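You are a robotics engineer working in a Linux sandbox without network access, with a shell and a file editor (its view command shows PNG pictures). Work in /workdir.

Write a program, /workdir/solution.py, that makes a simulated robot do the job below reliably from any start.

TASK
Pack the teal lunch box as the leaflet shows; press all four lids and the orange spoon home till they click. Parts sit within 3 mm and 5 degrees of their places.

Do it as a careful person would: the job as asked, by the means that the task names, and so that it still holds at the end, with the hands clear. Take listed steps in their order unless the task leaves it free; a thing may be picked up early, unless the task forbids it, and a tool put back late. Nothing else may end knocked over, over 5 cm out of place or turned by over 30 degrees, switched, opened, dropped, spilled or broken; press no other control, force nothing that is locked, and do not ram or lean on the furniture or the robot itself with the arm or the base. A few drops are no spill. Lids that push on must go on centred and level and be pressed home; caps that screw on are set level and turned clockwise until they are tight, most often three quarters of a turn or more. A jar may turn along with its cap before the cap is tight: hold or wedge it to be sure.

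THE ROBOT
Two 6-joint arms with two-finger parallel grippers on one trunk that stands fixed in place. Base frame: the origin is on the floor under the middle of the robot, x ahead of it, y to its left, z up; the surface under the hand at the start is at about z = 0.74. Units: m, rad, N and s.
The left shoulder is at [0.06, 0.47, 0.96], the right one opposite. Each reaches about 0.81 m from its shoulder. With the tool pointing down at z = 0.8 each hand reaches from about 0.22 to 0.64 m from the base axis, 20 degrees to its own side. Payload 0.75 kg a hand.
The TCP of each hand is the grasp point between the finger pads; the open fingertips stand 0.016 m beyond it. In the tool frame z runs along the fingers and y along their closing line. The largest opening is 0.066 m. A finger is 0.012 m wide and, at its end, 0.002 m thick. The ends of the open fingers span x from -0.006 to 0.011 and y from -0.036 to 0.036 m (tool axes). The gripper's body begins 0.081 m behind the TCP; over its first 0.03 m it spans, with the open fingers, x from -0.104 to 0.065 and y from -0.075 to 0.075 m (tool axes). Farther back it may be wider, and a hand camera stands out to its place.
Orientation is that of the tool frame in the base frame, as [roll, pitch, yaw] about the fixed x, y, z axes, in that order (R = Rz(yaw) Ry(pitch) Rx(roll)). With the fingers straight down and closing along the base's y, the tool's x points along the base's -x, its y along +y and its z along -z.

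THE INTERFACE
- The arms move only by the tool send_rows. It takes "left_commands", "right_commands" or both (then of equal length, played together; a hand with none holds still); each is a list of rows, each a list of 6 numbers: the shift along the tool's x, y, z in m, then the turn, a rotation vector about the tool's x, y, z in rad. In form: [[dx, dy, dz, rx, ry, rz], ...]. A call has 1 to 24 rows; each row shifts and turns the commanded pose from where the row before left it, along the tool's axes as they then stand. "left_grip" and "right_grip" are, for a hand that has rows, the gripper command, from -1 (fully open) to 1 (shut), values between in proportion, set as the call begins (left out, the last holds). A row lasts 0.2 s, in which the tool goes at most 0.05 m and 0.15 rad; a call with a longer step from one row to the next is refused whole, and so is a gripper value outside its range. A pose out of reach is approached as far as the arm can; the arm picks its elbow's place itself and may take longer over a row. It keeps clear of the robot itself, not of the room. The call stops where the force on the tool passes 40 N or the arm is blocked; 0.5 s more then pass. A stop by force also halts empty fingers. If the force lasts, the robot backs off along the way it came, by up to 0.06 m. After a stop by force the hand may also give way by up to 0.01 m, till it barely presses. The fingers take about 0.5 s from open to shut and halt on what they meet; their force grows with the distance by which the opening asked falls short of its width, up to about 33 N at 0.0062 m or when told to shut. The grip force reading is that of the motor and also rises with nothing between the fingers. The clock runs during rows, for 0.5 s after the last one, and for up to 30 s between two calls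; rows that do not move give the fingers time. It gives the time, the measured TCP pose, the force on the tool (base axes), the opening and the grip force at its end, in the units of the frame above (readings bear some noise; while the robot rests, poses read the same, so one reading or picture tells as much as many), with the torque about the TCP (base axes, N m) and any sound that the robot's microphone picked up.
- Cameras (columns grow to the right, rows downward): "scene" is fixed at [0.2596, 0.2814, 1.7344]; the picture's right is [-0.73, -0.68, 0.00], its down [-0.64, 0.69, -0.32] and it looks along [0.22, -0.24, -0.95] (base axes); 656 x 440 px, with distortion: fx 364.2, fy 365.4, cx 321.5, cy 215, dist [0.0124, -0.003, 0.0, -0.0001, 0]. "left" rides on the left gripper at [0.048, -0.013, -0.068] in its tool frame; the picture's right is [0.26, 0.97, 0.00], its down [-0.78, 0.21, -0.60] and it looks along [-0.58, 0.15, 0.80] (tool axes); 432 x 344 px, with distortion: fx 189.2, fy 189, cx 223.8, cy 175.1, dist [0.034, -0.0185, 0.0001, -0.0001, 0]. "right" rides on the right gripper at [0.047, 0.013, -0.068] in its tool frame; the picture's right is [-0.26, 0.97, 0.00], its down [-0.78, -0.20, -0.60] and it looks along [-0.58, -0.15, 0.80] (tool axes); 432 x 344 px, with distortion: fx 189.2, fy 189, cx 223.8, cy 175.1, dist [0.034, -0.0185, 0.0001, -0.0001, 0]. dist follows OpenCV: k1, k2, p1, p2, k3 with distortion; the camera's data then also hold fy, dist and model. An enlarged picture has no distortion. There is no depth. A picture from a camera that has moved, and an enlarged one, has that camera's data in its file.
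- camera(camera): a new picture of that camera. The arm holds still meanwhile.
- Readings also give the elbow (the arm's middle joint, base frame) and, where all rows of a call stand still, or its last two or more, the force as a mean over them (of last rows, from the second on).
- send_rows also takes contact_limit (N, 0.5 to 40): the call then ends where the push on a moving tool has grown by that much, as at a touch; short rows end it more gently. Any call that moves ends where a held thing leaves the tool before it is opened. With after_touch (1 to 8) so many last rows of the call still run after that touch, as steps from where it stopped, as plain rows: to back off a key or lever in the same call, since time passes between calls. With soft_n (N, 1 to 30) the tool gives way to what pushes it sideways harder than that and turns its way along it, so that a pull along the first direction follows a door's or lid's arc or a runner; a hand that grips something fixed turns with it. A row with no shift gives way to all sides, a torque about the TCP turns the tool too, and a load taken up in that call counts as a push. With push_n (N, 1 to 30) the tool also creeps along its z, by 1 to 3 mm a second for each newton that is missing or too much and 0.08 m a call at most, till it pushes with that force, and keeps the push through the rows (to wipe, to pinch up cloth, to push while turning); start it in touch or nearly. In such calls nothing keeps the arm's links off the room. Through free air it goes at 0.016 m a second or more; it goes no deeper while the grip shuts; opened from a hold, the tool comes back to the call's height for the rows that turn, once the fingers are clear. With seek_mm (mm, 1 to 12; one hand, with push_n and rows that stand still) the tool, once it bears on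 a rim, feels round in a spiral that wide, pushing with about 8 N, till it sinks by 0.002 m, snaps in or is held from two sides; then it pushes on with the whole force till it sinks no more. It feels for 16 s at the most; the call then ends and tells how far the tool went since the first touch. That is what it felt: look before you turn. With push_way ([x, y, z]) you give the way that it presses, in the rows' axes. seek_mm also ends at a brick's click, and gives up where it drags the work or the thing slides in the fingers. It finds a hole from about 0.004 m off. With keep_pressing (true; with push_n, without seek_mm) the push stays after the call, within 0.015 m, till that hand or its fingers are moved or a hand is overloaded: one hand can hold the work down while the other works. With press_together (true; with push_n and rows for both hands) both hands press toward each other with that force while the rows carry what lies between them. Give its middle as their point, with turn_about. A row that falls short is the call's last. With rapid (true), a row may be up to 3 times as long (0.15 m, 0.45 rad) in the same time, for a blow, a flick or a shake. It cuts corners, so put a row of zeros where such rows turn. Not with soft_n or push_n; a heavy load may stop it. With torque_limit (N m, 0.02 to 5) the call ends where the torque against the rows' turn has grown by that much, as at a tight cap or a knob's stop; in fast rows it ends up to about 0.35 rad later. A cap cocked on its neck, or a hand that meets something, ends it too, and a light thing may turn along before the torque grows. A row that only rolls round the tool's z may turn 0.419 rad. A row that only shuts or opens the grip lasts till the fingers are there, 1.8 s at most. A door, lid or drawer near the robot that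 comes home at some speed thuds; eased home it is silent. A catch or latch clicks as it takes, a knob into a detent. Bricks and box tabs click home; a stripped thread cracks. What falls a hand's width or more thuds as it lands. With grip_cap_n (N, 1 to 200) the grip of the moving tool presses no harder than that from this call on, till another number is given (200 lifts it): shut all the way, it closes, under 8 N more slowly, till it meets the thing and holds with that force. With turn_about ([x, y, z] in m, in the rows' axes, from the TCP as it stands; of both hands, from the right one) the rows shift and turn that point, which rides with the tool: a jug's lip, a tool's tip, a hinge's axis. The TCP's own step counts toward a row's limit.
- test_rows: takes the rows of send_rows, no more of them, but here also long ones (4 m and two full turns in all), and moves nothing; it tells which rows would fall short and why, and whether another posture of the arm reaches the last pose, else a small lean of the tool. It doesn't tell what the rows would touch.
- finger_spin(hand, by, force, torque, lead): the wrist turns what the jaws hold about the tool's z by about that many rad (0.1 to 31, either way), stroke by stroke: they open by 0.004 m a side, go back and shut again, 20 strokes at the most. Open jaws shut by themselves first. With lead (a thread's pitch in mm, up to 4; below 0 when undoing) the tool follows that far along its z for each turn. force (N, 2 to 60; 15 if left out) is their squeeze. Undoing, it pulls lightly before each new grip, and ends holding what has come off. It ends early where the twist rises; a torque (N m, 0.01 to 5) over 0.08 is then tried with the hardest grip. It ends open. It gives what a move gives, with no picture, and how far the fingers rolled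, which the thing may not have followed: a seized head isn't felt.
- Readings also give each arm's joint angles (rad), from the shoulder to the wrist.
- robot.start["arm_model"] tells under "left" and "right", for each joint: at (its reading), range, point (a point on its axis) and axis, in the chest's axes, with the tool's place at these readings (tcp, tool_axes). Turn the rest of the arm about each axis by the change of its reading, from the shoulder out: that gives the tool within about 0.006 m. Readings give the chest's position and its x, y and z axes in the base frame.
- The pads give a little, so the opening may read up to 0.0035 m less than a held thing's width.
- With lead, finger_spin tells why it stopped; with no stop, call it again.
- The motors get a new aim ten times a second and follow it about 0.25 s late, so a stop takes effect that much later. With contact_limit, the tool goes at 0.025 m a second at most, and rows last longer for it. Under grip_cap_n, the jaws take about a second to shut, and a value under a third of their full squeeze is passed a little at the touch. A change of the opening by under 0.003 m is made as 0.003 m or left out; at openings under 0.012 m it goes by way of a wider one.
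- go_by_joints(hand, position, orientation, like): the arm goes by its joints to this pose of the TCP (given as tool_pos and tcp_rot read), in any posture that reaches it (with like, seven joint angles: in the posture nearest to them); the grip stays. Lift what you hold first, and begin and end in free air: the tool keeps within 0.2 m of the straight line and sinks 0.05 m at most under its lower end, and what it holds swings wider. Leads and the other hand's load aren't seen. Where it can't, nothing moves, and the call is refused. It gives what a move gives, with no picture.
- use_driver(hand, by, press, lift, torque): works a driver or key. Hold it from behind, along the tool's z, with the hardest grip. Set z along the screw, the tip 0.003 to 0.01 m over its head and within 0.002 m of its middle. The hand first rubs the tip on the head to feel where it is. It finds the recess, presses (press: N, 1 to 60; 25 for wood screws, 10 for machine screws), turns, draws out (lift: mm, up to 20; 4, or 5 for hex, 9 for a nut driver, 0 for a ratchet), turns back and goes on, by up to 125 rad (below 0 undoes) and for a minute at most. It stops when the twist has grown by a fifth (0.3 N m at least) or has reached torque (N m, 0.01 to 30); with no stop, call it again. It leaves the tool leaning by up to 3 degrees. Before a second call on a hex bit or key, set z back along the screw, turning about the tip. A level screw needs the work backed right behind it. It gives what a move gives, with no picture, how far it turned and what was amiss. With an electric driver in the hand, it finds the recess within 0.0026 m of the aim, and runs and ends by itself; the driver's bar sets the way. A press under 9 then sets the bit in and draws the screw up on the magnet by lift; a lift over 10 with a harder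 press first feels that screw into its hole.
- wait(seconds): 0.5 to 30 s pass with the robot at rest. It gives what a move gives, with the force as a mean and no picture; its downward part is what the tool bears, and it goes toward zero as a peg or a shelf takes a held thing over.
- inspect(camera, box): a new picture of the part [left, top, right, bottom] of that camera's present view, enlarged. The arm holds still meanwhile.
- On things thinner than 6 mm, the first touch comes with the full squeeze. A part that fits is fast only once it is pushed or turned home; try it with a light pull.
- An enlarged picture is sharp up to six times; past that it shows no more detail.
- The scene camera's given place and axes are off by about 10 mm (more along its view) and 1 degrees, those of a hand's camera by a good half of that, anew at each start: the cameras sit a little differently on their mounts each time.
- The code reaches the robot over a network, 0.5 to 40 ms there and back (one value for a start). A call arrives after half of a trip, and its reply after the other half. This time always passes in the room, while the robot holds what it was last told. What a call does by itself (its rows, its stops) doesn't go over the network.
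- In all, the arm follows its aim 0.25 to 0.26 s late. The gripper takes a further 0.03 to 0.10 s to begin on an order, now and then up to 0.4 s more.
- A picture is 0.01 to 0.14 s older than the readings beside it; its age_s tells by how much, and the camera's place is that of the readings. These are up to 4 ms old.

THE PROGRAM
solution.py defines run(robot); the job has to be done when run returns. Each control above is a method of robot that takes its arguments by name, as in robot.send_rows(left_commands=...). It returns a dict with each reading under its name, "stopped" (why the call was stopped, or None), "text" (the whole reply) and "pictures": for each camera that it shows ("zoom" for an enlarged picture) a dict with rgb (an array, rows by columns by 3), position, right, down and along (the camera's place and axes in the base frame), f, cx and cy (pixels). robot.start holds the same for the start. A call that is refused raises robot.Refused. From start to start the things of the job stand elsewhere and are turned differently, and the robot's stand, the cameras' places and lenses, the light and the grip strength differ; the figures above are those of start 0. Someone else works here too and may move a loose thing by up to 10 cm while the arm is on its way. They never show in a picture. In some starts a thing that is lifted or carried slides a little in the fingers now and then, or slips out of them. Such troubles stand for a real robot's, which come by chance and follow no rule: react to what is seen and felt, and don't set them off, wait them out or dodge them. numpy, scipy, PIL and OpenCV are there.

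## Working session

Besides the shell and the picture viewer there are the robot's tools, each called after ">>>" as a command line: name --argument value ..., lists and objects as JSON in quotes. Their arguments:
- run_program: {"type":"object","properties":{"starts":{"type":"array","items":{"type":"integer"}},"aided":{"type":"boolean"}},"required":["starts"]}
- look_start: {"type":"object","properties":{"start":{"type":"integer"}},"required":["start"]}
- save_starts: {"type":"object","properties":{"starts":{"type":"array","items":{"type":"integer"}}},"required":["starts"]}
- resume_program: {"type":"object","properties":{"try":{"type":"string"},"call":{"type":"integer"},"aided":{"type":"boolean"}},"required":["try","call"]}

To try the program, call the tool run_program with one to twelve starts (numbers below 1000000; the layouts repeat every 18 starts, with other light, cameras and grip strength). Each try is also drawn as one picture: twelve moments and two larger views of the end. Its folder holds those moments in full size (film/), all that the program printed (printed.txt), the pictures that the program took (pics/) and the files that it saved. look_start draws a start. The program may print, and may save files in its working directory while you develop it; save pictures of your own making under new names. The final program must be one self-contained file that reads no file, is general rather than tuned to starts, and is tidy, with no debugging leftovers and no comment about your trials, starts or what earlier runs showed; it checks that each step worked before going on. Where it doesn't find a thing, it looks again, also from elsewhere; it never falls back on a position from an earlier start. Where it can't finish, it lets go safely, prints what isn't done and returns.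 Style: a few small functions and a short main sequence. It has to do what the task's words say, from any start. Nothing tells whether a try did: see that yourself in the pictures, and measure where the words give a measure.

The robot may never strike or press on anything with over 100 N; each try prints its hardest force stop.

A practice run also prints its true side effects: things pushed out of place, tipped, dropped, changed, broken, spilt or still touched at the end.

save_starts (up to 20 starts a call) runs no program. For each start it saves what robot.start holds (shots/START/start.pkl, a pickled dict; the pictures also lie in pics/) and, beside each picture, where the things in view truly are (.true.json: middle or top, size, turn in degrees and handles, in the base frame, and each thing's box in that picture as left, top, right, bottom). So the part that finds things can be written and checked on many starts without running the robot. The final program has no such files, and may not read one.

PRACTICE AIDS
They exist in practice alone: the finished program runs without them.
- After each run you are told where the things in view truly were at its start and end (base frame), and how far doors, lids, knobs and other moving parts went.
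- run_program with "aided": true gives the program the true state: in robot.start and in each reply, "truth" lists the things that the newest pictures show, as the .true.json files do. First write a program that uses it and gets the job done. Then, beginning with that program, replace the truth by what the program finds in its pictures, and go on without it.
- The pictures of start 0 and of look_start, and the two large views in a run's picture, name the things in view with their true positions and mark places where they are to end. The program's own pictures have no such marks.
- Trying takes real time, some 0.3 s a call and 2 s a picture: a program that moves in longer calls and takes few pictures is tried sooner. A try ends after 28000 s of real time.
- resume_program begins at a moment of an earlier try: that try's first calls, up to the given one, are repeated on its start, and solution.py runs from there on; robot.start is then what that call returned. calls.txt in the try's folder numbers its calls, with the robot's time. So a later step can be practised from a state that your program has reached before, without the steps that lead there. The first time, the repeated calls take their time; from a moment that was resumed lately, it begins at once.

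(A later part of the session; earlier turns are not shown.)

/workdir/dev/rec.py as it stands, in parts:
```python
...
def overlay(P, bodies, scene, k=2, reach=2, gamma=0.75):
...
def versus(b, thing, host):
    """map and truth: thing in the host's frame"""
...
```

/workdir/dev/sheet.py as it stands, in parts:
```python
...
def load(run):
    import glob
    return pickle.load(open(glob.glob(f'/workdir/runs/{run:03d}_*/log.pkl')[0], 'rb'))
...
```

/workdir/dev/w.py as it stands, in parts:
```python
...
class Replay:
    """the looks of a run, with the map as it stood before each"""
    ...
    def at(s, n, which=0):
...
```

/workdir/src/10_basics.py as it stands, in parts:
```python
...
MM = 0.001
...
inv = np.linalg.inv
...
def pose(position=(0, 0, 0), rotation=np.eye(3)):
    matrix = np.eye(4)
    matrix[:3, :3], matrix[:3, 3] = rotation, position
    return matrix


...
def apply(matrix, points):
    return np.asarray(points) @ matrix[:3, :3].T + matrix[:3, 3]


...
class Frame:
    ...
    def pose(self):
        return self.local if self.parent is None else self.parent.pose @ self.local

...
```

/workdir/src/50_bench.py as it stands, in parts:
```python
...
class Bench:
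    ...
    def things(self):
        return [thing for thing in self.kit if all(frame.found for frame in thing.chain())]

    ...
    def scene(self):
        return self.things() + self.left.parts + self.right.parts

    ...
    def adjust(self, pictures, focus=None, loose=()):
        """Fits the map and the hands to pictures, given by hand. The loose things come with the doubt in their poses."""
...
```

View /workdir/pics/a.png

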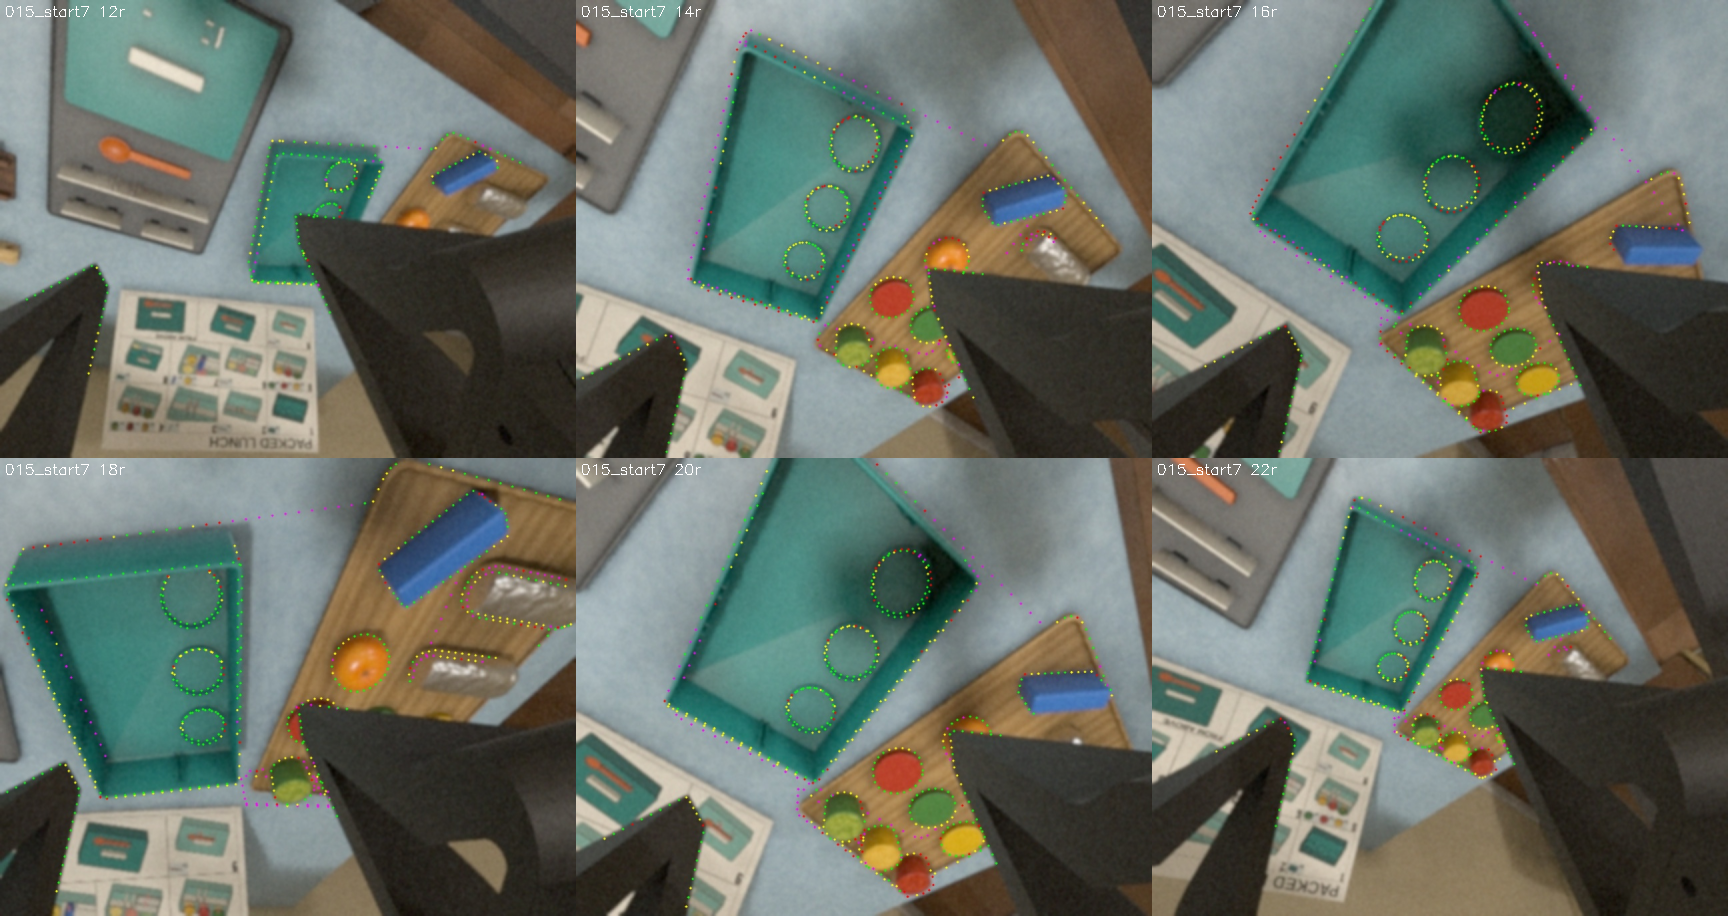

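```bash
cd /workdir; ./lg 015_start12 145 195 -v | cut -c1-220; echo; ./lg 015_start15 47 93 -v | cut -c1-220; echo;  ./lg 015_start2 49 80 -v | cut -c1-220
```

```text
145 grip r 0 -> 15.5 31
146 deliver lunch box lid
146 choose_seat -> (0, np.float64(0)) cpu 0
149 look l [0 -0.2 -1 0.4 0.2 -0.1] r [9.6 0 4 -0.7 -0.7 -1] tealunbox:.68/81 lunboxlid:.71/343
149 in hand [8.1 0.1 31.8] [179.9 12.1 -0.4] in box [4.7 8.4 74.5 0.5 -2.2 -0.2] true [7 10 56] yaw -1 tilt [2] map-true [-2.8 -1.7 3.1]
149 choose_seat -> (0, np.float64(0)) cpu 0
152 swoop [-1.2 1.2 -3.4 -0.3 0.1 0.4] dq [3.6 11 -10.1 -2.7 5 -1.2]
154 look l [0.1 0.1 -1.8 0 0.1 0.1] r [0.9 -0.1 -1.9 0.1 0.2 -0.1] tealunbox:.80/16 lunboxlid:.72/356
154 in hand [8.1 0.1 31.7] [179.8 12.2 -0.3] in box [-1.8 -1.4 58.6 -0.3 -0.4 0.1] true [1 1 42] yaw 0 tilt [0] map-true [-2.9 -2.3 1.2]
156 swoop [-0.4 -0.6 -1.1 0 0.1 0] dq [-0.7 -0.7 5.5 2.9 -3.8 -1.9]
157 swoop [0.6 -0.1 0 0.2 -0.1 -0.1] dq [-0.9 -3.1 6.6 0.4 -8.3 -0.1]
158 swoop [0.1 -0.3 -0.8 0.1 -0.1 -0.3] dq [-0.5 -2.1 7.3 0.4 -8.2 3]
160 look l [0.5 -0.3 -0.9 0 0.1 0] r [-0.5 0.4 -0.4 0 -0.1 0] tealunbox:.33/48 lunboxlid:.74/355
160 in hand [8.1 0.2 31.7] [179.8 12.2 -0.5] in box [-0.3 0 59.7 0.2 0.2 -0.3] true [3 2 44] yaw -1 tilt [0] map-true [-3.3 -2 0.3]
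161 lower False [2 3.8 6.8 0.1 -0.3 -0.1]
163 look l [0.3 0 -0.4 -0.1 0.1 0] r [0.2 -0.8 -0.4 0.1 -0.1 0.1] tealunbox:.81/33 lunboxlid:.72/353
163 in hand [8.3 0.1 31.6] [-179.8 12.6 -0.2] in box [-2.9 2.8 56.9 0.7 -0.3 -0.6] true [0 4 42] yaw -1 tilt [1] map-true [-3 -1.3 -0.5]
163 SLID [0 -0.1 -0.1 0 0.1 0.2]
163 look l [0.1 -0.1 -0.2 0 0 0] r [0 0.1 -0.1 0 0 0] tealunbox:.78/36 lunboxlid:.71/353
163 in hand [8.3 0.1 31.6] [-179.8 12.7 -0.2] in box [-2.7 3.1 56.7 0.7 -0.3 -0.6] true [0 4 42] yaw -1 tilt [1] map-true [-2.8 -1.1 -0.7]
163 TROUBLE lunch box lid: the lunch box lid did not go down on to its seat
164 deliver lunch box lid
164 choose_seat -> (0, np.float64(0)) cpu 0
167 look l [0.1 -0.2 -0.5 0 0 0] r [0.1 0.4 -0.3 0 0.1 0.1] tealunbox:.33/77 lunboxlid:.70/345
167 in hand [8.3 0 31.6] [-179.8 12.7 -0.1] in box [2.1 -2.9 75.9 -0.7 -0.6 -0.1] true [5 -1 61] yaw 0 tilt [1] map-true [-3 -1.7 -0.5]
167 choose_seat -> (0, np.float64(0)) cpu 0
169 swoop [0.9 0.3 -0.1 0.3 -0.3 0] dq [-0.7 -2.6 6.4 -0.1 -10.9 -1.6]
171 look l [0.6 -0.1 -0.5 0 0 0.1] r [0.6 0.1 -0.1 0.1 -0.1 0.1] tealunbox:.26/70 lunboxlid:.71/342
171 in hand [8.3 0 31.7] [-179.8 12.8 -0.1] in box [-0.7 0.8 63.5 0.3 0.3 0.1] true [3 2 49] yaw 0 tilt [1] map-true [-3.6 -1.3 -0.9]
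172 swoop [-0.7 0.2 -0.3 0.2 -0.1 0.2] dq [0.6 -3.3 8 2.7 -8.1 -4.5]
173 swoop [-2.1 0.6 0.9 0.2 0.2 0.2] dq [1.6 -3.6 4.3 6.7 -1 -4.6]
174 swoop [0.8 -0.1 -0.3 0.2 0 -0.1] dq [-2 -0.7 3.1 2.9 -5.2 -1.4]
175 swoop [-0.2 0.4 -0.3 0.2 0.1 -0.1] dq [-0.3 0.1 1.3 3.2 -2.9 0.3]
177 look l [0.1 -0.1 -0.3 0 0 0.1] r [0.1 0 -0.2 0 0.1 0.1] tealunbox:.37/45 lunboxlid:.74/344
177 in hand [8.3 0 31.7] [-179.8 12.7 0] in box [-0.6 -0.4 60.4 -0.2 0.1 -0.3] true [3 1 46] yaw 0 tilt [0] map-true [-3.6 -1.3 -1]
178 lower True [-0.6 1.1 3.6 0.1 0.2 -0.2]
180 look l [-0.7 0.6 0.7 0.1 -0.1 0] r [0.2 -1.4 -0.2 0.2 0.2 0] tealunbox:.79/15 lunboxlid:.67/359
180 in hand [8.8 0 31.4] [-179.9 14.5 -0.2] in box [1.2 -0.5 54.1 -0.4 -1.5 0.2] true [3 1 40] yaw 0 tilt [2] map-true [-2.1 -1.4 -1.3]
189 press [-0.8 -0.6 -0.4 -1.2 -2 1.2] 0.1:3 0:9 -0.1:11 -0.2:16 -0.3:19 -0.4:22 -0.5:29 -0.8:33 -0.4:0
191 grip r 19 -> 19.4 0
193 grip r 65.9 -> 65.9 0.1
195 look l [-0.4 -0.2 0.1 0 -0.1 -0.1] r [0 -0.5 0 -0.2 -0.2 0] tealunbox:.80/16 lunboxlid:.81/358
195 END lunch box lid [2.3 1.9 1.6] true [3 1 40] yaw 0 tilt [2] map-true [-0.8 -1.1 -1.5]
195 tamp lunch box lid

47 grip r 0 -> 15.3 31.1
48 deliver lunch box lid
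48 choose_seat -> (0, np.float64(0)) cpu 0
51 look l [0.6 -2.2 -0.2 -0.7 0.1 0.5] r [1.3 2.5 -1.3 -0.6 0.5 -0.4] tealunbox:.31/71 lunboxlid:.77/341
51 in hand [4.4 0 28.5] [-179.9 -0.3 0.1] in box [2.9 4.4 71.2 2.2 -1.1 -1] true [-1.6 5.9 58] yaw -0 tilt [2] map-true [4.3 -2 -2.2]
51 choose_seat -> (0, np.float64(0)) cpu 0
54 swoop [1.2 -0.8 -4.4 0.1 0.4 -0.1] dq [-5.1 9.4 -2.2 6.6 -4.2 -5.1]
56 look l [1.2 -1.7 0.7 0.1 0.1 0] r [-0.5 0.2 0.3 0.2 0.1 0.3] tealunbox:.41/72 lunboxlid:.77/357
56 in hand [4.4 0 28.4] [-179.9 -0.3 0.1] in box [-4.9 2.9 59.7 -0.4 -0.5 0.5] true [-5.3 2.5 46] yaw 1 tilt [1] map-true [0.3 0.5 -1.8]
58 swoop [2.1 1.5 1.2 0.4 -0.7 -0.5] dq [0.7 -2.3 0.3 -5 -10.5 10.8]
60 swoop [0.6 0.9 -1.8 -0.1 -0.2 0.7] dq [2 5.8 -4.4 -4.8 -2.6 -7.8]
62 look l [-0.1 -0.1 0.2 0.1 0 0] r [0.1 0 0.1 0 0 0] tealunbox:.32/56 lunboxlid:.76/365
62 in hand [4.4 0 28.4] [-179.9 -0.3 0.1] in box [-0.7 -0.8 62.1 0.1 0.3 0.7] true [-0.9 -1.1 48] yaw 1 tilt [1] map-true [0.3 0.3 -1.3]
63 swoop [-1.7 0.8 -0.3 -0.6 -0.2 1] dq [6.6 3 -4.5 -8.6 6.9 -8.7]
64 swoop [-0.4 0.1 0.2 -0.5 -0.2 1] dq [4 1.6 -3.9 -8.3 5.3 -10.4]
66 look l [0.2 0 0 0 0.1 0] r [-0.1 0.5 -0.3 0 0 0.1] tealunbox:.47/15 lunboxlid:.76/368
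66 in hand [4.4 0 28.4] [-179.9 -0.3 0.1] in box [0.7 -3.7 60.9 0.4 0.3 0.5] true [0 0 47] yaw 1 tilt [1] map-true [0.8 -3.8 -1.5]
68 swoop [1 1.9 0.4 0 -0.4 0.2] dq [2.9 3.5 -8.1 -5.6 0 2]
69 swoop [0.3 0.4 -0.6 -0.1 -0.5 0.2] dq [3.4 -0.6 3.5 -9.3 -6.8 4]
71 look l [0.1 -0.1 0 0 0 0] r [-0.1 -0.1 0.1 0 0 0.1] tealunbox:.30/52 lunboxlid:.77/368
71 in hand [4.4 0 28.5] [-179.9 -0.3 0.1] in box [-0.7 3 60.5 0.1 0.5 0.7] true [-0.3 3 46] yaw 1 tilt [1] map-true [-0.2 0 -0.9]
73 swoop [-0.3 -0.4 0.8 -0.2 -0.3 -0.1] dq [2.3 -3.1 2.9 -6.6 0.2 6.6]
75 look l [-0.3 0.1 0.2 0 0 0] r [0.4 -0.1 0.2 0 0 -0.1] tealunbox:.32/52 lunboxlid:.76/366
75 in hand [4.4 0 28.5] [-179.9 -0.3 0.2] in box [-0.6 0.7 62.1 0.2 0.3 -0.3] true [-0.1 1 48] yaw -0 tilt [1] map-true [-0.4 -0.3 -1.3]
77 lower True [1.2 0.6 1.4 -0.4 0.1 -0.1]
79 look l [0.2 -0.2 0.1 0 -0.1 0] r [-0.6 0.1 0.3 -0.1 0 0] tealunbox:.78/14 lunboxlid:.75/359
79 in hand [4.5 0.1 28.4] [179.9 0 0.2] in box [0.3 -0.5 52.3 0.3 -0.3 -0.1] true [1 0.1 38] yaw -0 tilt [0] map-true [-0.8 -0.7 -1.1]
86 !! {'heard': 'snap'} ['heard: snap']
87 press [-0.1 -0.3 -1.2 0 0.1 -0.1] 0.3:1 0:6 -0.1:13 -0.2:14 -0.3:19 -0.4:21 -1.6:29* -1.1:2
89 grip r 19 -> 19.2 0.1
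91 grip r 65.9 -> 66 0.1
93 look l [-0.1 -0.1 0 0 0 0] r [0.4 0.3 0.4 0.3 0.2 0] tealunbox:.76/13 lunboxlid:.78/401
93 END lunch box lid [0 0 0] clicked true [0 0 37] yaw -0 tilt [0] map-true [0 0 -0.4]
93 fetch orange spoon
93 choose_grip -> [-20 0 3.5] [-24 0 180] cpu 0.1

49 grip r 0 -> 15.4 33.3
50 deliver lunch box lid
50 choose_seat -> (0, np.float64(0)) cpu 0
54 look l [0.8 -0.7 -1.1 0.1 0.4 -0.1] r [6.7 1.7 -2.2 -0.4 0.4 0.1] tealunbox:.48/77 lunboxlid:.71/332
54 in hand [6.8 0.2 30.1] [-179.3 -11.9 179.4] in box [-2.5 -4.7 72.2 1.2 1.4 -0.1] true [4.1 4.9 56] yaw 180 tilt [1] map-true [-6.2 -9.9 0.8]
54 choose_seat -> (0, np.float64(0)) cpu 0
57 swoop [0.1 0.9 -3 -0.2 0 0.3] dq [1.1 9.7 -8.6 -0.9 2 -3]
59 look l [0.1 -0.7 -2 -0.1 -0.1 0] r [-0.1 0 -0.6 0 0.4 -0.2] tealunbox:.65/22 lunboxlid:.72/340
59 in hand [6.7 0.2 30] [-179.4 -11.8 179.6] in box [1.8 0.8 60.3 0.3 0 -0.1] true [1 0 45] yaw 180 tilt [0] map-true [0.8 0.8 -0.1]
60 swoop [-0.1 0.1 -0.4 -0.1 0.2 -0.3] dq [-0.6 2.8 -4.2 1.9 4.2 3.9]
62 look l [0.2 -0.2 -0.4 0 0 0] r [-0.2 0.1 -0.2 0 0 0] tealunbox:.35/45 lunboxlid:.73/345
62 in hand [6.8 0.2 30.1] [-179.4 -11.8 179.6] in box [0.3 0.6 60.3 0.2 0.1 -0.2] true [3 0.9 45] yaw 180 tilt [0] map-true [-2.8 -0.4 -0.1]
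63 lower True [-2 -0.1 4.1 -0.4 0.4 0]
65 look l [-0.6 0.7 0.5 0 0 0] r [1 -1.3 -0.5 0.1 0.1 0] tealunbox:.79/15 lunboxlid:.76/332
65 in hand [7.2 0.2 29.9] [-179.3 -13.1 179.7] in box [-2.8 1 54.2 0.6 1.5 -0.1] true [3 -0.1 40] yaw 180 tilt [2] map-true [-5.4 0.9 -1.2]
74 press [-0.6 -4.4 0.4 -1.4 -1.1 0.5] -0.1:6 0.1:7 0.1:11 0:15 -0.1:18 -0.3:22 -0.5:30 -0.5:34 0.5:-1
76 grip r 19 -> 19.5 0.1
78 grip r 65.9 -> 65.7 0
80 look l [0.1 -0.3 0.4 0 -0.1 0] r [-0.4 0.7 0.1 0 -0.1 0.2] tealunbox:.85/48 lunboxlid:.80/394
80 END lunch box lid [7.5 2.8 1.7] true [8 -0.1 40] yaw 180 tilt [2] map-true [-15.4 0.3 -0.7]
80 TROUBLE lunch box lid: the lunch box lid does not sit right
```

```bash
cd /workdir; ./show 015_start12 3 149l 154l 160l 149r 154r 160r
```

```text
(no output)
```

View /workdir/pics/a.png

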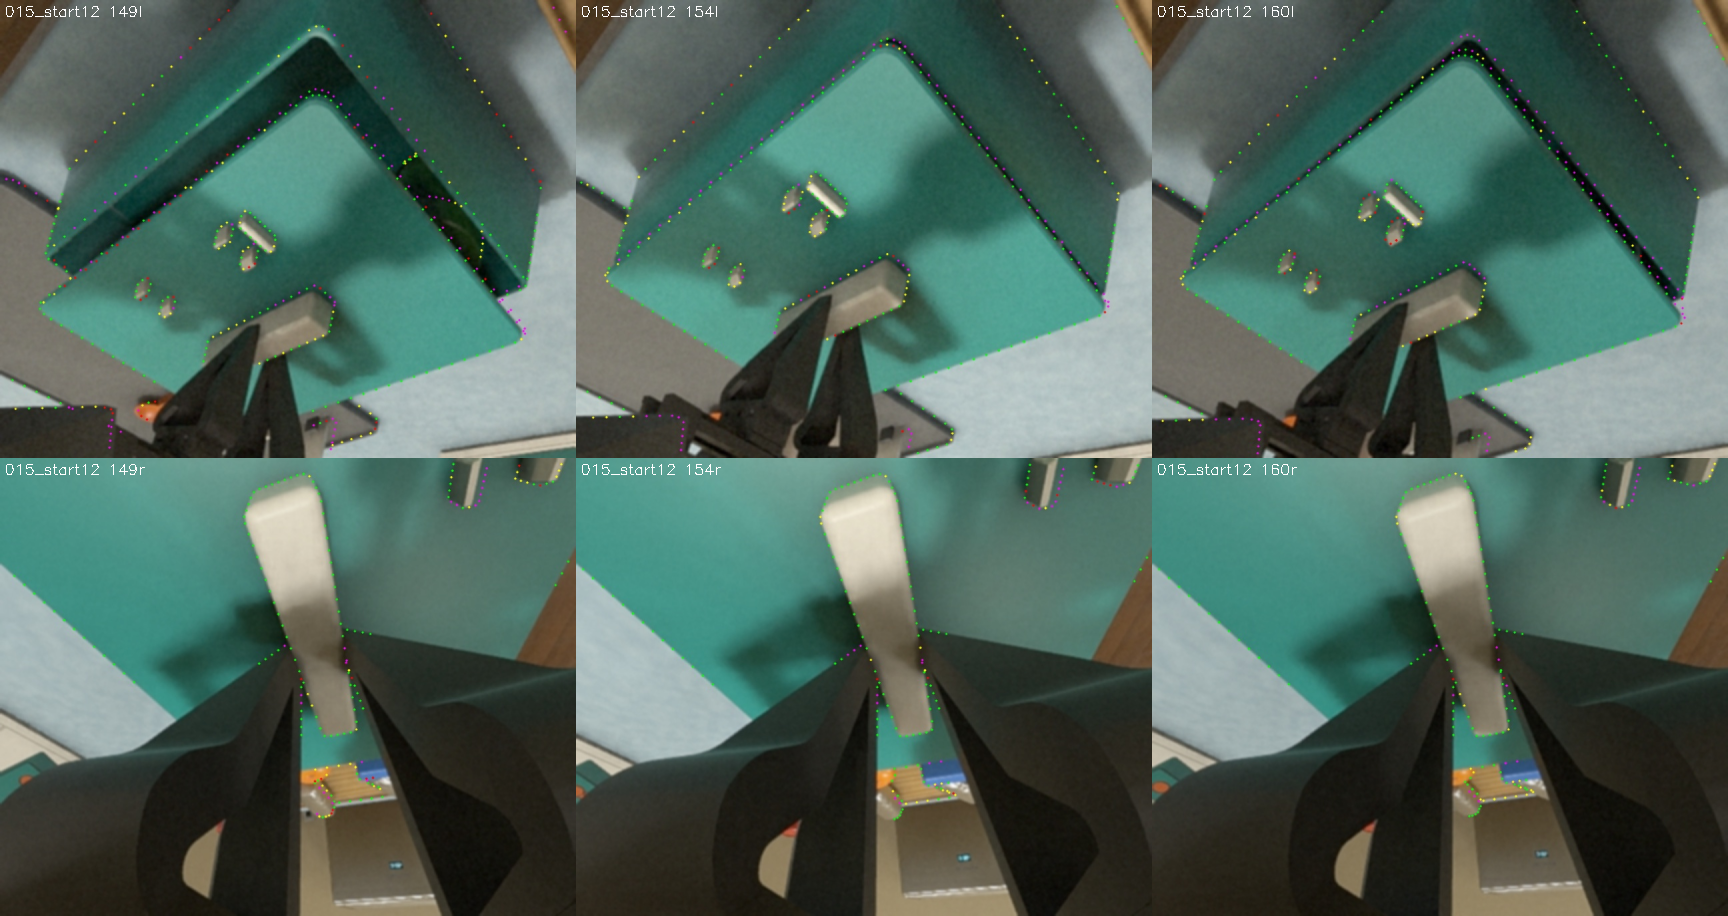

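```bash
cd /workdir; cat dev/w.py; cat p; ./show 015_start10 3 46l 54l 62l 015_start5:141l 015_start5:141r 015_start5:192l
```

```text
# offline helpers on top of the real sources
import sys, glob, pickle, time, json, os
sys.path.insert(0, '/workdir/dev')
from sheet import load, pic, mosaic, sheet
for f in sorted(glob.glob('/workdir/src/*.py')): exec(compile(open(f).read(), f, 'exec'))
exec(open('/workdir/dev/rec.py').read().replace("open('log.txt', 'w')", "sys.stdout").replace('def run(', 'def run_('))
def given(p): return pose(p['position'], Rotation.from_matrix(np.array([p['right'], p['down'], p['along']]).T).as_matrix())
draw = overlay
def ms(M): return ' '.join(f'{short(b.name)}:{m.share:.2f}/{m.count}' for b, m in M.items() if m.count)
def eul(m): return f'{apply(m, TIP) / MM} {Rotation.from_matrix(m[:3, :3] @ about_y(np.pi)).as_euler("yxz") / DEG}'
def true_bench(s):
    """a bench with the map filled from the truth of a saved start"""
    class F: start = pickle.load(open(f'/workdir/shots/{s}/start.pkl', 'rb'))
    tr = json.load(open(glob.glob(f'/workdir/shots/{s}/pics/*scene.true.json')[0])); tr = tr if isinstance(tr, list) else tr.get('things', tr)
    b = Bench(F); jobs = list_jobs(b); tr = list(tr)
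    for t in b.kit:
        x = next(x for x in tr if x['name'] == t.name); tr.remove(x)
        t.local = flat(*x['centre'][:2], TABLE + .004 * (t is not b.box), x['yaw'] * DEG); t.found = True
    tray = b.add('tray', tray_shape(268, 'dark'), 180); tray.local = jobs[0].thing.local @ at(0, -83, -4)
    board = b.add('board', tray_shape(228, 'wood'), 180)
    pots = np.mean([j.thing.pose[:3, 3] for j in jobs[3:6]], 0); y = wrap(yaw_of(jobs[9].thing.pose) + np.pi / 2, np.pi) - np.pi / 2
    board.local = flat(*pots[:2], TABLE, y) @ at(0, -133)
    for t, w, i in ((tray, 268, -1), (board, 228, 1)):
        t.found = True; u = b.add('surroundings', surroundings_shape(w, i)); u.parent, u.found = t, True
    return b, jobs
class Replay:
    """the looks of a run, with the map as it stood before each"""
    def __init__(s, run):
        s.L = pickle.load(open(f'/workdir/runs/{run}/log.pkl', 'rb')); s.S = pickle.load(open(f'/workdir/runs/{run}/states.pkl', 'rb'))
    def at(s, n, which=0):
        global TAP
        e = [x for x in s.S if x[0] == n][which]; st = e[-1]
        class F: start = s.L[0][2]
        b = Bench(F); jobs = list_jobs(b)
        for nm in st['names'][len(b.kit):]:
            if nm == 'surroundings': b.add(nm, surroundings_shape(*((228, 1) if b.kit[-1].name == 'board' else (268, -1))))
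            else: b.add(nm, tray_shape(*((228, 'wood') if nm == 'board' else (268, 'dark'))), 180)
        fr = b.kit + [f for h in b.hands for f in (h.tool, h.camera)]
        for h, d in zip(b.hands, st['hands']):
            h.__dict__.update(d); h.load = b.kit[d['load']] if d['load'] is not None else None; h.read = h.forward(h.q)
            for f, w in zip(h.fingers, (1, -1)): f.local = pose((0, w * h.width / 2, 0))
        for f, (l, p, fo) in zip(fr, st['frames']): f.local, f.parent, f.found = l, fr[p] if p is not None else None, fo
        P = {}
        for side in e[2]:
            h = getattr(b, side); r = [x[2] for x in s.L[:n] if x[0] == 'inspect' and x[1]['camera'] == side][-1]; P[h] = Picture(r['pictures']['zoom'], h.camera)
        class T: truth = ([x[2]['truth'] for x in s.L[:n] if x[2].get('truth')] or [[]])[-1]; log = []; time = 0
        TAP = T
        focus = b.kit[e[3]] if len(e) > 5 and e[3] is not None else None
        return b, jobs, P, focus, {b.kit[k]: v for k, v in e[-2].items()}
def views(b, P, k=2): return [overlay(p, b.things() + h.fingers, b.scene(), k) for h, p in P.items()]
def save(ims, cols=2):
    w = min(864, 1728 // cols); ims = [cv2.resize(i, (w, w * 688 // 864), interpolation=cv2.INTER_AREA) for i in ims]
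    while len(ims) % cols: ims.append(ims[0] * 0)
    cv2.imwrite('/workdir/pics/a.png', np.vstack([np.hstack(ims[i:i + cols]) for i in range(0, len(ims), cols)])[..., ::-1])
#!/bin/bash
# runs python from stdin with dev/v.py loaded; removes the old picture first
cd /workdir; rm -f pics/a.png; { echo "import sys; sys.path.insert(0,'/workdir/dev')"; cat; } > /tmp/a$$.py; OMP_NUM_THREADS=1 python3 /tmp/a$$.py; rm /tmp/a$$.py
```

View /workdir/pics/a.png

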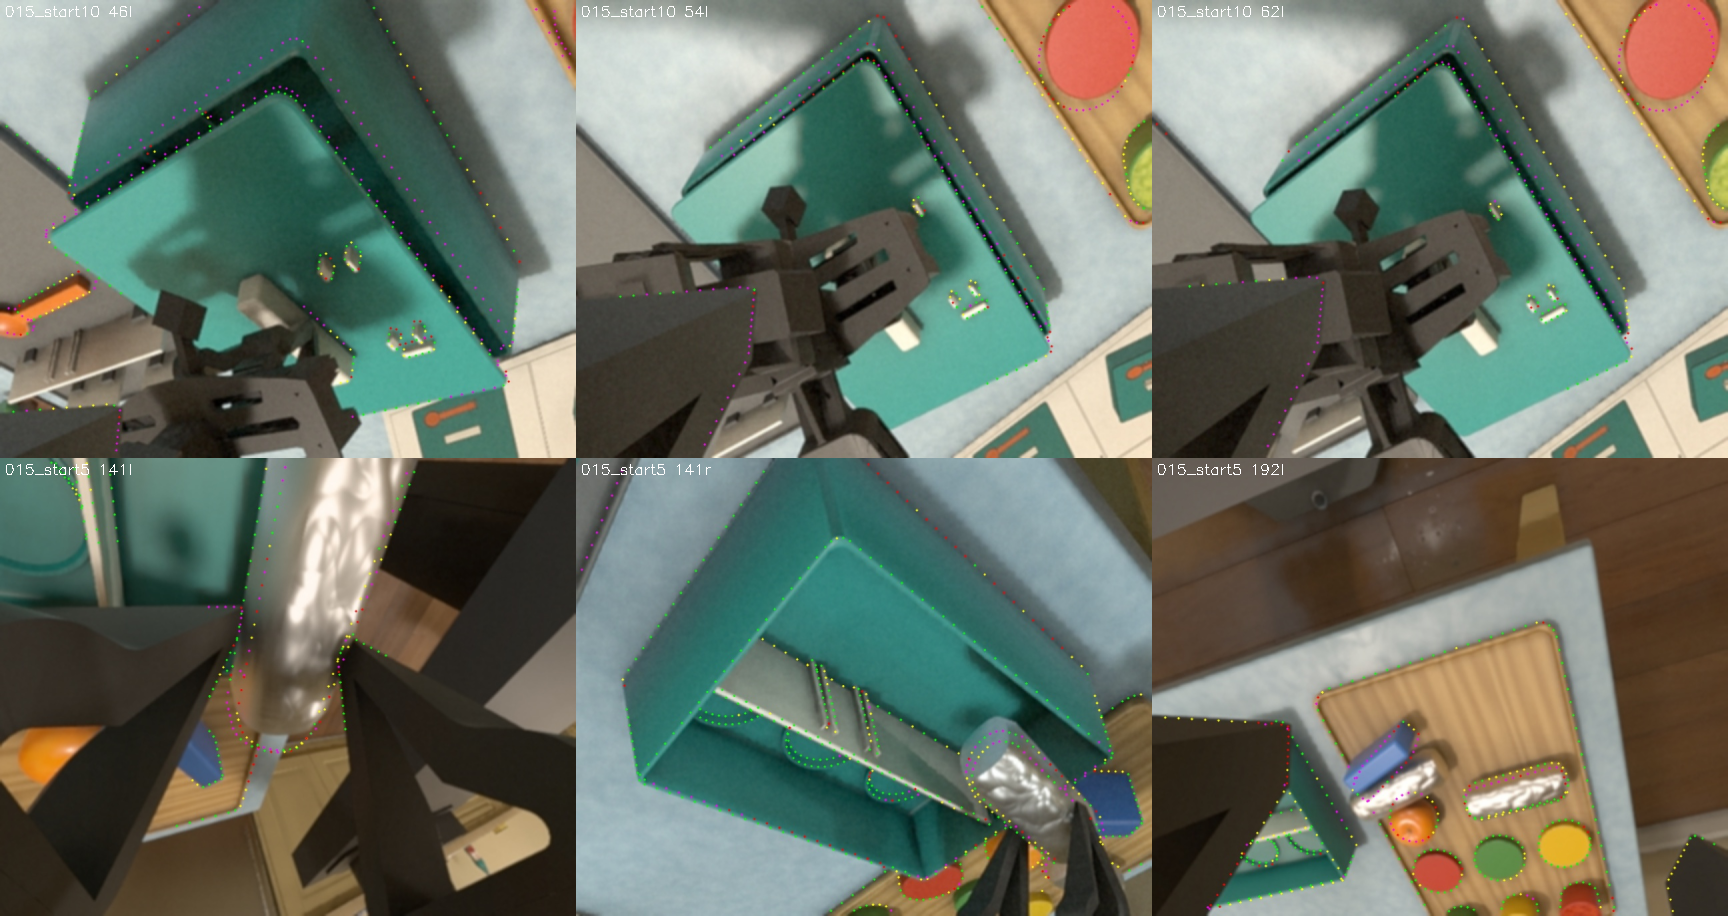

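```bash
cd /workdir; ./lg 015_start5 118 192 -v | cut -c1-200; ./lg 015_start3 115 128 -v | cut -c1-200; ./p <<'EOF'
import pickle, numpy as np
np.set_printoptions(precision=3, suppress=True, linewidth=200)
for run, lo, hi, s in (('015_start5', 135, 140, 'left'), ('015_start5', 184, 188, 'left'), ('015_start3', 119, 122, 'right')):
    L = pickle.load(open(f'/workdir/runs/{run}/log.pkl', 'rb'))
    for n in range(lo, hi):
        k, a, r, _ = L[n]
        print(n, k, len(a.get(s + '_commands', [])), round(r['time'], 1), r[s + '_tool_pos'], r[s + '_grip_width'], r[s + '_grip_force'], r.get('stopped'), r.get('heard'))
EOF
```

```text
118 look l [-0.1 -0.2 0.2 0 0 0] r [0.3 0.2 1.3 -0.8 -0.1 -0.6] tealunbox:.77/222 londiv:.82/62
118 END long divider [2.1 0 0] true [-0.2 11 -2] yaw 0 tilt [0] map-true [-1.8 0.2 0.4]
118 fetch foil burrito
118 choose_grip -> [15 0 15] [0 24 0] cpu 0.1
120 look r [-4.3 1.4 -2.6 0.5 2.1 3.6] tealunbox:.77/143 foibur:.43/24 foibur:.50/26
121 grip l 65.9 -> 65.9 0.1
123 look l [4.2 -1 -3.6 -0.8 0.8 -1.2] tealunbox:.87/51 foibur:.81/39 foibur:.55/54
127 swoop [1.3 -2.2 2 -0.2 -0.3 0.1] dq [3.3 -2.6 -5 1 3 4.3]
128 swoop [-0.1 -0.8 0.3 0 -0.2 -0.1] dq [3.2 -0.8 1.3 -8.2 -0.7 9.9]
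129 look l [-0.7 0.3 -1.3 -0.1 0.3 -0.2] tealunbox:.86/24 foibur:.93/53 foibur:.47/60
131 swoop [1.3 -1.7 1.1 -0.5 -0.1 -0.7] dq [-3.2 -3.4 -0.2 4 -10.8 -15.1]
133 swoop [0 0.1 0.1 0 -0.1 -0.1] dq [0.2 -0.5 1.2 -4.3 -0.8 3.6]
134 grip l 47 -> 47.2 0.1
135 lower True [1 -1.4 0.3 0.1 0.1 0.1]
136 grip l 0 -> 38.2 3.7
137 deliver foil burrito
137 choose_seat -> (180, np.float64(4.3)) cpu 0
141 look l [1.1 4.1 -3.1 0.5 -1 1.5] r [0 -0.5 -1.2 0 0.1 -0.1] tealunbox:.74/149 foibur:.49/93
141 in hand [21.7 -6.5 29.6] [156.5 4.2 -179] in box [-54.5 -46.7 74.6 6.8 0.1 179.1] true [-56.2 -47 57] yaw 177 tilt [2, 12] map-true [3.1 0.3 6.6]
141 SLID [-10.2 -0.3 1.6 -0.3 -5.9 -0.3]
141 look l [0.1 0.1 -0.3 0 0 0] r [-0.1 -0.2 -0.6 0 0 0] tealunbox:.71/150 foibur:.61/96
141 in hand [12.6 -6.8 31.2] [156.8 10.1 -179.5] in box [-63.7 -47.4 72.8 15.5 0.7 176.7] true [-56.2 -47 57] yaw 177 tilt [2, 12] map-true [-4.4 -0.3 4.6]
141 TROUBLE foil burrito: its place can't be reached as it is held
142 deliver foil burrito
142 TROUBLE foil burrito: its place can't be reached as it is held
143 deliver foil burrito
143 TROUBLE foil burrito: its place can't be reached as it is held
144 deliver foil burrito
144 TROUBLE foil burrito: its place can't be reached as it is held
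145 put_back foil burrito
145 deliver foil burrito
145 choose_seat -> (0, np.float64(0)) cpu 0
149 look l [2 4 -0.6 0 0.1 -0.6] r [-0.1 -0.2 -0.1 0 0 0] tealunbox:.82/120 foibur:.48/67 foibur:.55/56
149 in hand [18.9 -6.7 32.9] [156.6 11 180] in box [-321.1 -22.5 56.7 -0.5 -0.7 13.9] true [-319.6 -23.6 45] yaw 14 tilt [2, 6] map-true [-1.7 1.2 0.8]
149 choose_seat -> (0, np.float64(0)) cpu 0
151 swoop [-1.5 0.1 -0.5 -0.1 -0.1 -0.1] dq [2.4 -3 8.2 -4.7 -6.8 7.3]
153 look l [-0.2 -0.2 -1.1 0.1 0 0] r [0 0 0 0 0 0] tealunbox:.74/101 foibur:.66/63 foibur:.40/66
153 in hand [19.4 -6.7 32.4] [156.6 9.6 179.9] in box [-311 -20 25.1 -0.1 1.2 14.6] true [-308.7 -21.4 13] yaw 14 tilt [2, 5] map-true [-1.9 1.4 1.1]
155 swoop [1.3 -1.5 -0.1 -0.1 -0.2 -0.2] dq [0.9 2.1 -3.5 -2.4 -2.8 -0.5]
156 swoop [-0.1 0.1 -0.4 0.1 -0.1 -0.4] dq [1.2 -0.3 3.8 -6.9 -4.2 1.6]
158 look l [-0.1 0.1 0.2 0 0 0] r [0 -0.1 -0.2 -0.1 0 0] tealunbox:.78/105 foibur:.58/65 foibur:.42/65
158 in hand [19.6 -6.7 32.1] [156.6 9.5 180] in box [-311.4 -18.5 25.9 0.2 0.1 13.8] true [-309.7 -19.4 13] yaw 13 tilt [2, 5] map-true [-1.7 0.9 2]
160 lower True [0.2 -1.6 0.5 0.1 0.6 0.1]
162 look l [0.3 0.1 -0.5 -0.1 0.1 0.1] r [-0.1 0 -0.1 -0.1 0 0] tealunbox:.77/100 foibur:.52/57 foibur:.41/64
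162 in hand [20.2 -6.7 31.9] [156.6 9.7 -179.9] in box [-310.4 -17.7 7.3 -0.6 0.1 14.3] true [-308.7 -17.4 -5] yaw 14 tilt [2, 6] map-true [-1.7 -0.1 1.4]
162 SLID [3.6 0.5 -4.4 0.2 5.7 0.9]
162 look l [-0.1 0 0 0 0 0] r [0.1 0 0 -0.1 0 -0.1] tealunbox:.75/100 foibur:.67/56 foibur:.37/64
162 in hand [23.5 -6.2 27.7] [156.4 4.1 -179] in box [-312.4 -19.6 11.7 -1.6 5.5 15.7] true [-308.7 -17.4 -5] yaw 14 tilt [2, 6] map-true [-2 -1.4 5.7]
165 creep 3 [0.6 -1.1 0.6]
166 lower True [0.6 -0.6 1 0.4 0.3 0.2]
168 look l [-0.3 -0.5 0.3 0 0 -0.1] r [0.1 0.1 0 0 0 0] tealunbox:.81/102 foibur:.62/60 foibur:.41/72
168 in hand [22.9 -6.5 26.9] [156.5 4.3 -179.8] in box [-308.7 -18.3 4.4 0 -0.1 15] true [-305.7 -18.3 -7] yaw 15 tilt [2, 0] map-true [-3 0.1 0.5]
170 grip l 39 -> 38.9 0.2
171 choose_stand -> (array([395.3, -6.6]), -91, None) cpu 0.5
171 fetch foil burrito
171 choose_grip -> [15 0 15] [0 24 0] cpu 0.1
172 grip l 65.9 -> 65.9 0
174 look l [0.5 0.7 1.6 0 -0.2 0.1] tealunbox:.91/49 foibur:.78/42 foibur:.52/52
177 swoop [0.1 0.7 -0.2 -0.1 -0.2 0] dq [-1.3 -0.6 4 -11.3 -4.8 11.2]
178 look l [-0.8 -0.4 -1.2 -0.1 0.2 -0.1] tealunbox:.86/24 foibur:.93/53 foibur:.48/61
182 swoop [0.5 -0.5 0.9 -0.7 0 0.3] dq [-4.5 -4.3 1 11.3 -7.3 -6]
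183 grip l 47 -> 47.2 0
184 lower True [0.3 0 0.5 -0.1 0.5 0.6]
185 grip l 0 -> 37.4 4.6
186 deliver foil burrito
186 choose_seat -> (180, np.float64(4)) cpu 0
187 !! {'stopped': 'stopped in row 7 (left hand): the held thing left the tool; the commanded pose is now the measured one', 'stopped in row 7 (left hand)': 'the held thing left the tool; the commande
187 TROUBLE foil burrito: the left arm was stopped: stopped in row 7 (left hand): the held thing left the tool; the commanded pose is now the measured one
188 grip l 39 -> 38.9 0.1
189 find_again foil burrito
190 grip l 65.9 -> 65.9 0.1
192 look l [-1.4 3.6 2.8 0 -0.5 0.3] tealunbox:.81/44 foibur:.45/34
192 seek -> True cpu 0.9
192 choose_stand -> (array([396.4, -6.6]), -91, None) cpu 0.5
192 fetch foil burrito
192 TROUBLE foil burrito: no grip reaches both the thing and its place
115 look r [-0.8 -1 0.1 0.4 0.1 0.2] tealunbox:.64/100 londiv:.75/12
117 swoop [-1.1 0.1 0.7 -0.3 0.2 -0.1] dq [2.1 -2 -1.8 -11.1 4 15]
118 grip r 13 -> 13.9 0.1
119 lower True [-1.1 -0.1 0.3 -0.7 0.3 0.1]
120 grip r 0 -> 1.8 32.8
121 !! {'stopped': 'stopped in row 7 (right hand): the held thing left the tool; the commanded pose is now the measured one', 'stopped in row 7 (right hand)': 'the held thing left the tool; the comman
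121 TROUBLE long divider: the right arm was stopped: stopped in row 7 (right hand): the held thing left the tool; the commanded pose is now the measured one
122 grip r 13 -> 13 0.2
123 find_again long divider
125 look r [-2.1 1 -2.5 0.1 -0.6 -0.1] tealunbox:.82/150
126 grip l 65.9 -> 65.7 0
128 look l [5.8 2.7 2.4 0 1 -0.3] tealunbox:.81/116
128 look l [0.1 0 0 0 0 0] tealunbox:.83/116 londiv:.77/53
128 seek -> True cpu 1.4
128 choose_stand -> (array([429, 131.2]), -86, None) cpu 0.8
128 fetch long divider
128 choose_grip -> [65 0 32.8] [-35 0 180] cpu 0.1
135 send_rows 9 194.6 [0.3924, 0.2859, 0.774] 0.0382 3.7 None None
136 send_rows 7 196.5 [0.3929, 0.2843, 0.8022] 0.0374 4.6 None None
137 send_rows 24 202.0 [0.3711, 0.0861, 0.8527] 0.0374 4.6 None None
138 send_rows 5 203.6 [0.3674, 0.0726, 0.848] 0.0374 5.0 None NoneTraceback (most recent call last):
  File "/tmp/a5349.py", line 8, in <module>
    print(n, k, len(a.get(s + '_commands', [])), round(r['time'], 1), r[s + '_tool_pos'], r[s + '_grip_width'], r[s + '_grip_force'], r.get('stopped'), r.get('heard'))
                                                       ~^^^^^^^^
KeyError: 'time'
```

```bash
cd /workdir; ./p <<'EOF'
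from w import *
import w
R = Replay('015_start12')
b, jobs, P, focus, loose = R.at(160)
M = b.adjust(P, focus, loose); lid = jobs[13].thing
print(w.versus(b, lid, b.box))
p = P[b.left]
print(p.f, p.size, apply(inv(b.box.pose), b.left.camera.pose[:3,3]) / MM)
im = overlay(p, b.things(), b.scene(), 4, gamma=0.6)
cv2.imwrite('/workdir/pics/a.png', im[60:1150, :, ::-1])
print([x for x in w.TAP.truth if 'lunch' in x['name']])
EOF
```

```text
true [ 3.  2. 44.] yaw -1 tilt [0] map-true [-3.29 -2.04  0.31]
534.5 [432 343] [-290.51 -194.28  305.3 ]
[{'name': 'teal lunch box', 'centre': [0.348, 0.033, 0.769], 'size': [0.228, 0.158, 0.058], 'yaw': -90.0, 'tilt': 0, 'foot_top_z': [0.74, 0.798]}, {'name': 'lunch box lid', 'centre': [0.35, 0.03, 0.813], 'size': [0.232, 0.162, 0.027], 'yaw': -91.0, 'tilt': 0, 'foot_top_z': [0.798, 0.827]}]
```

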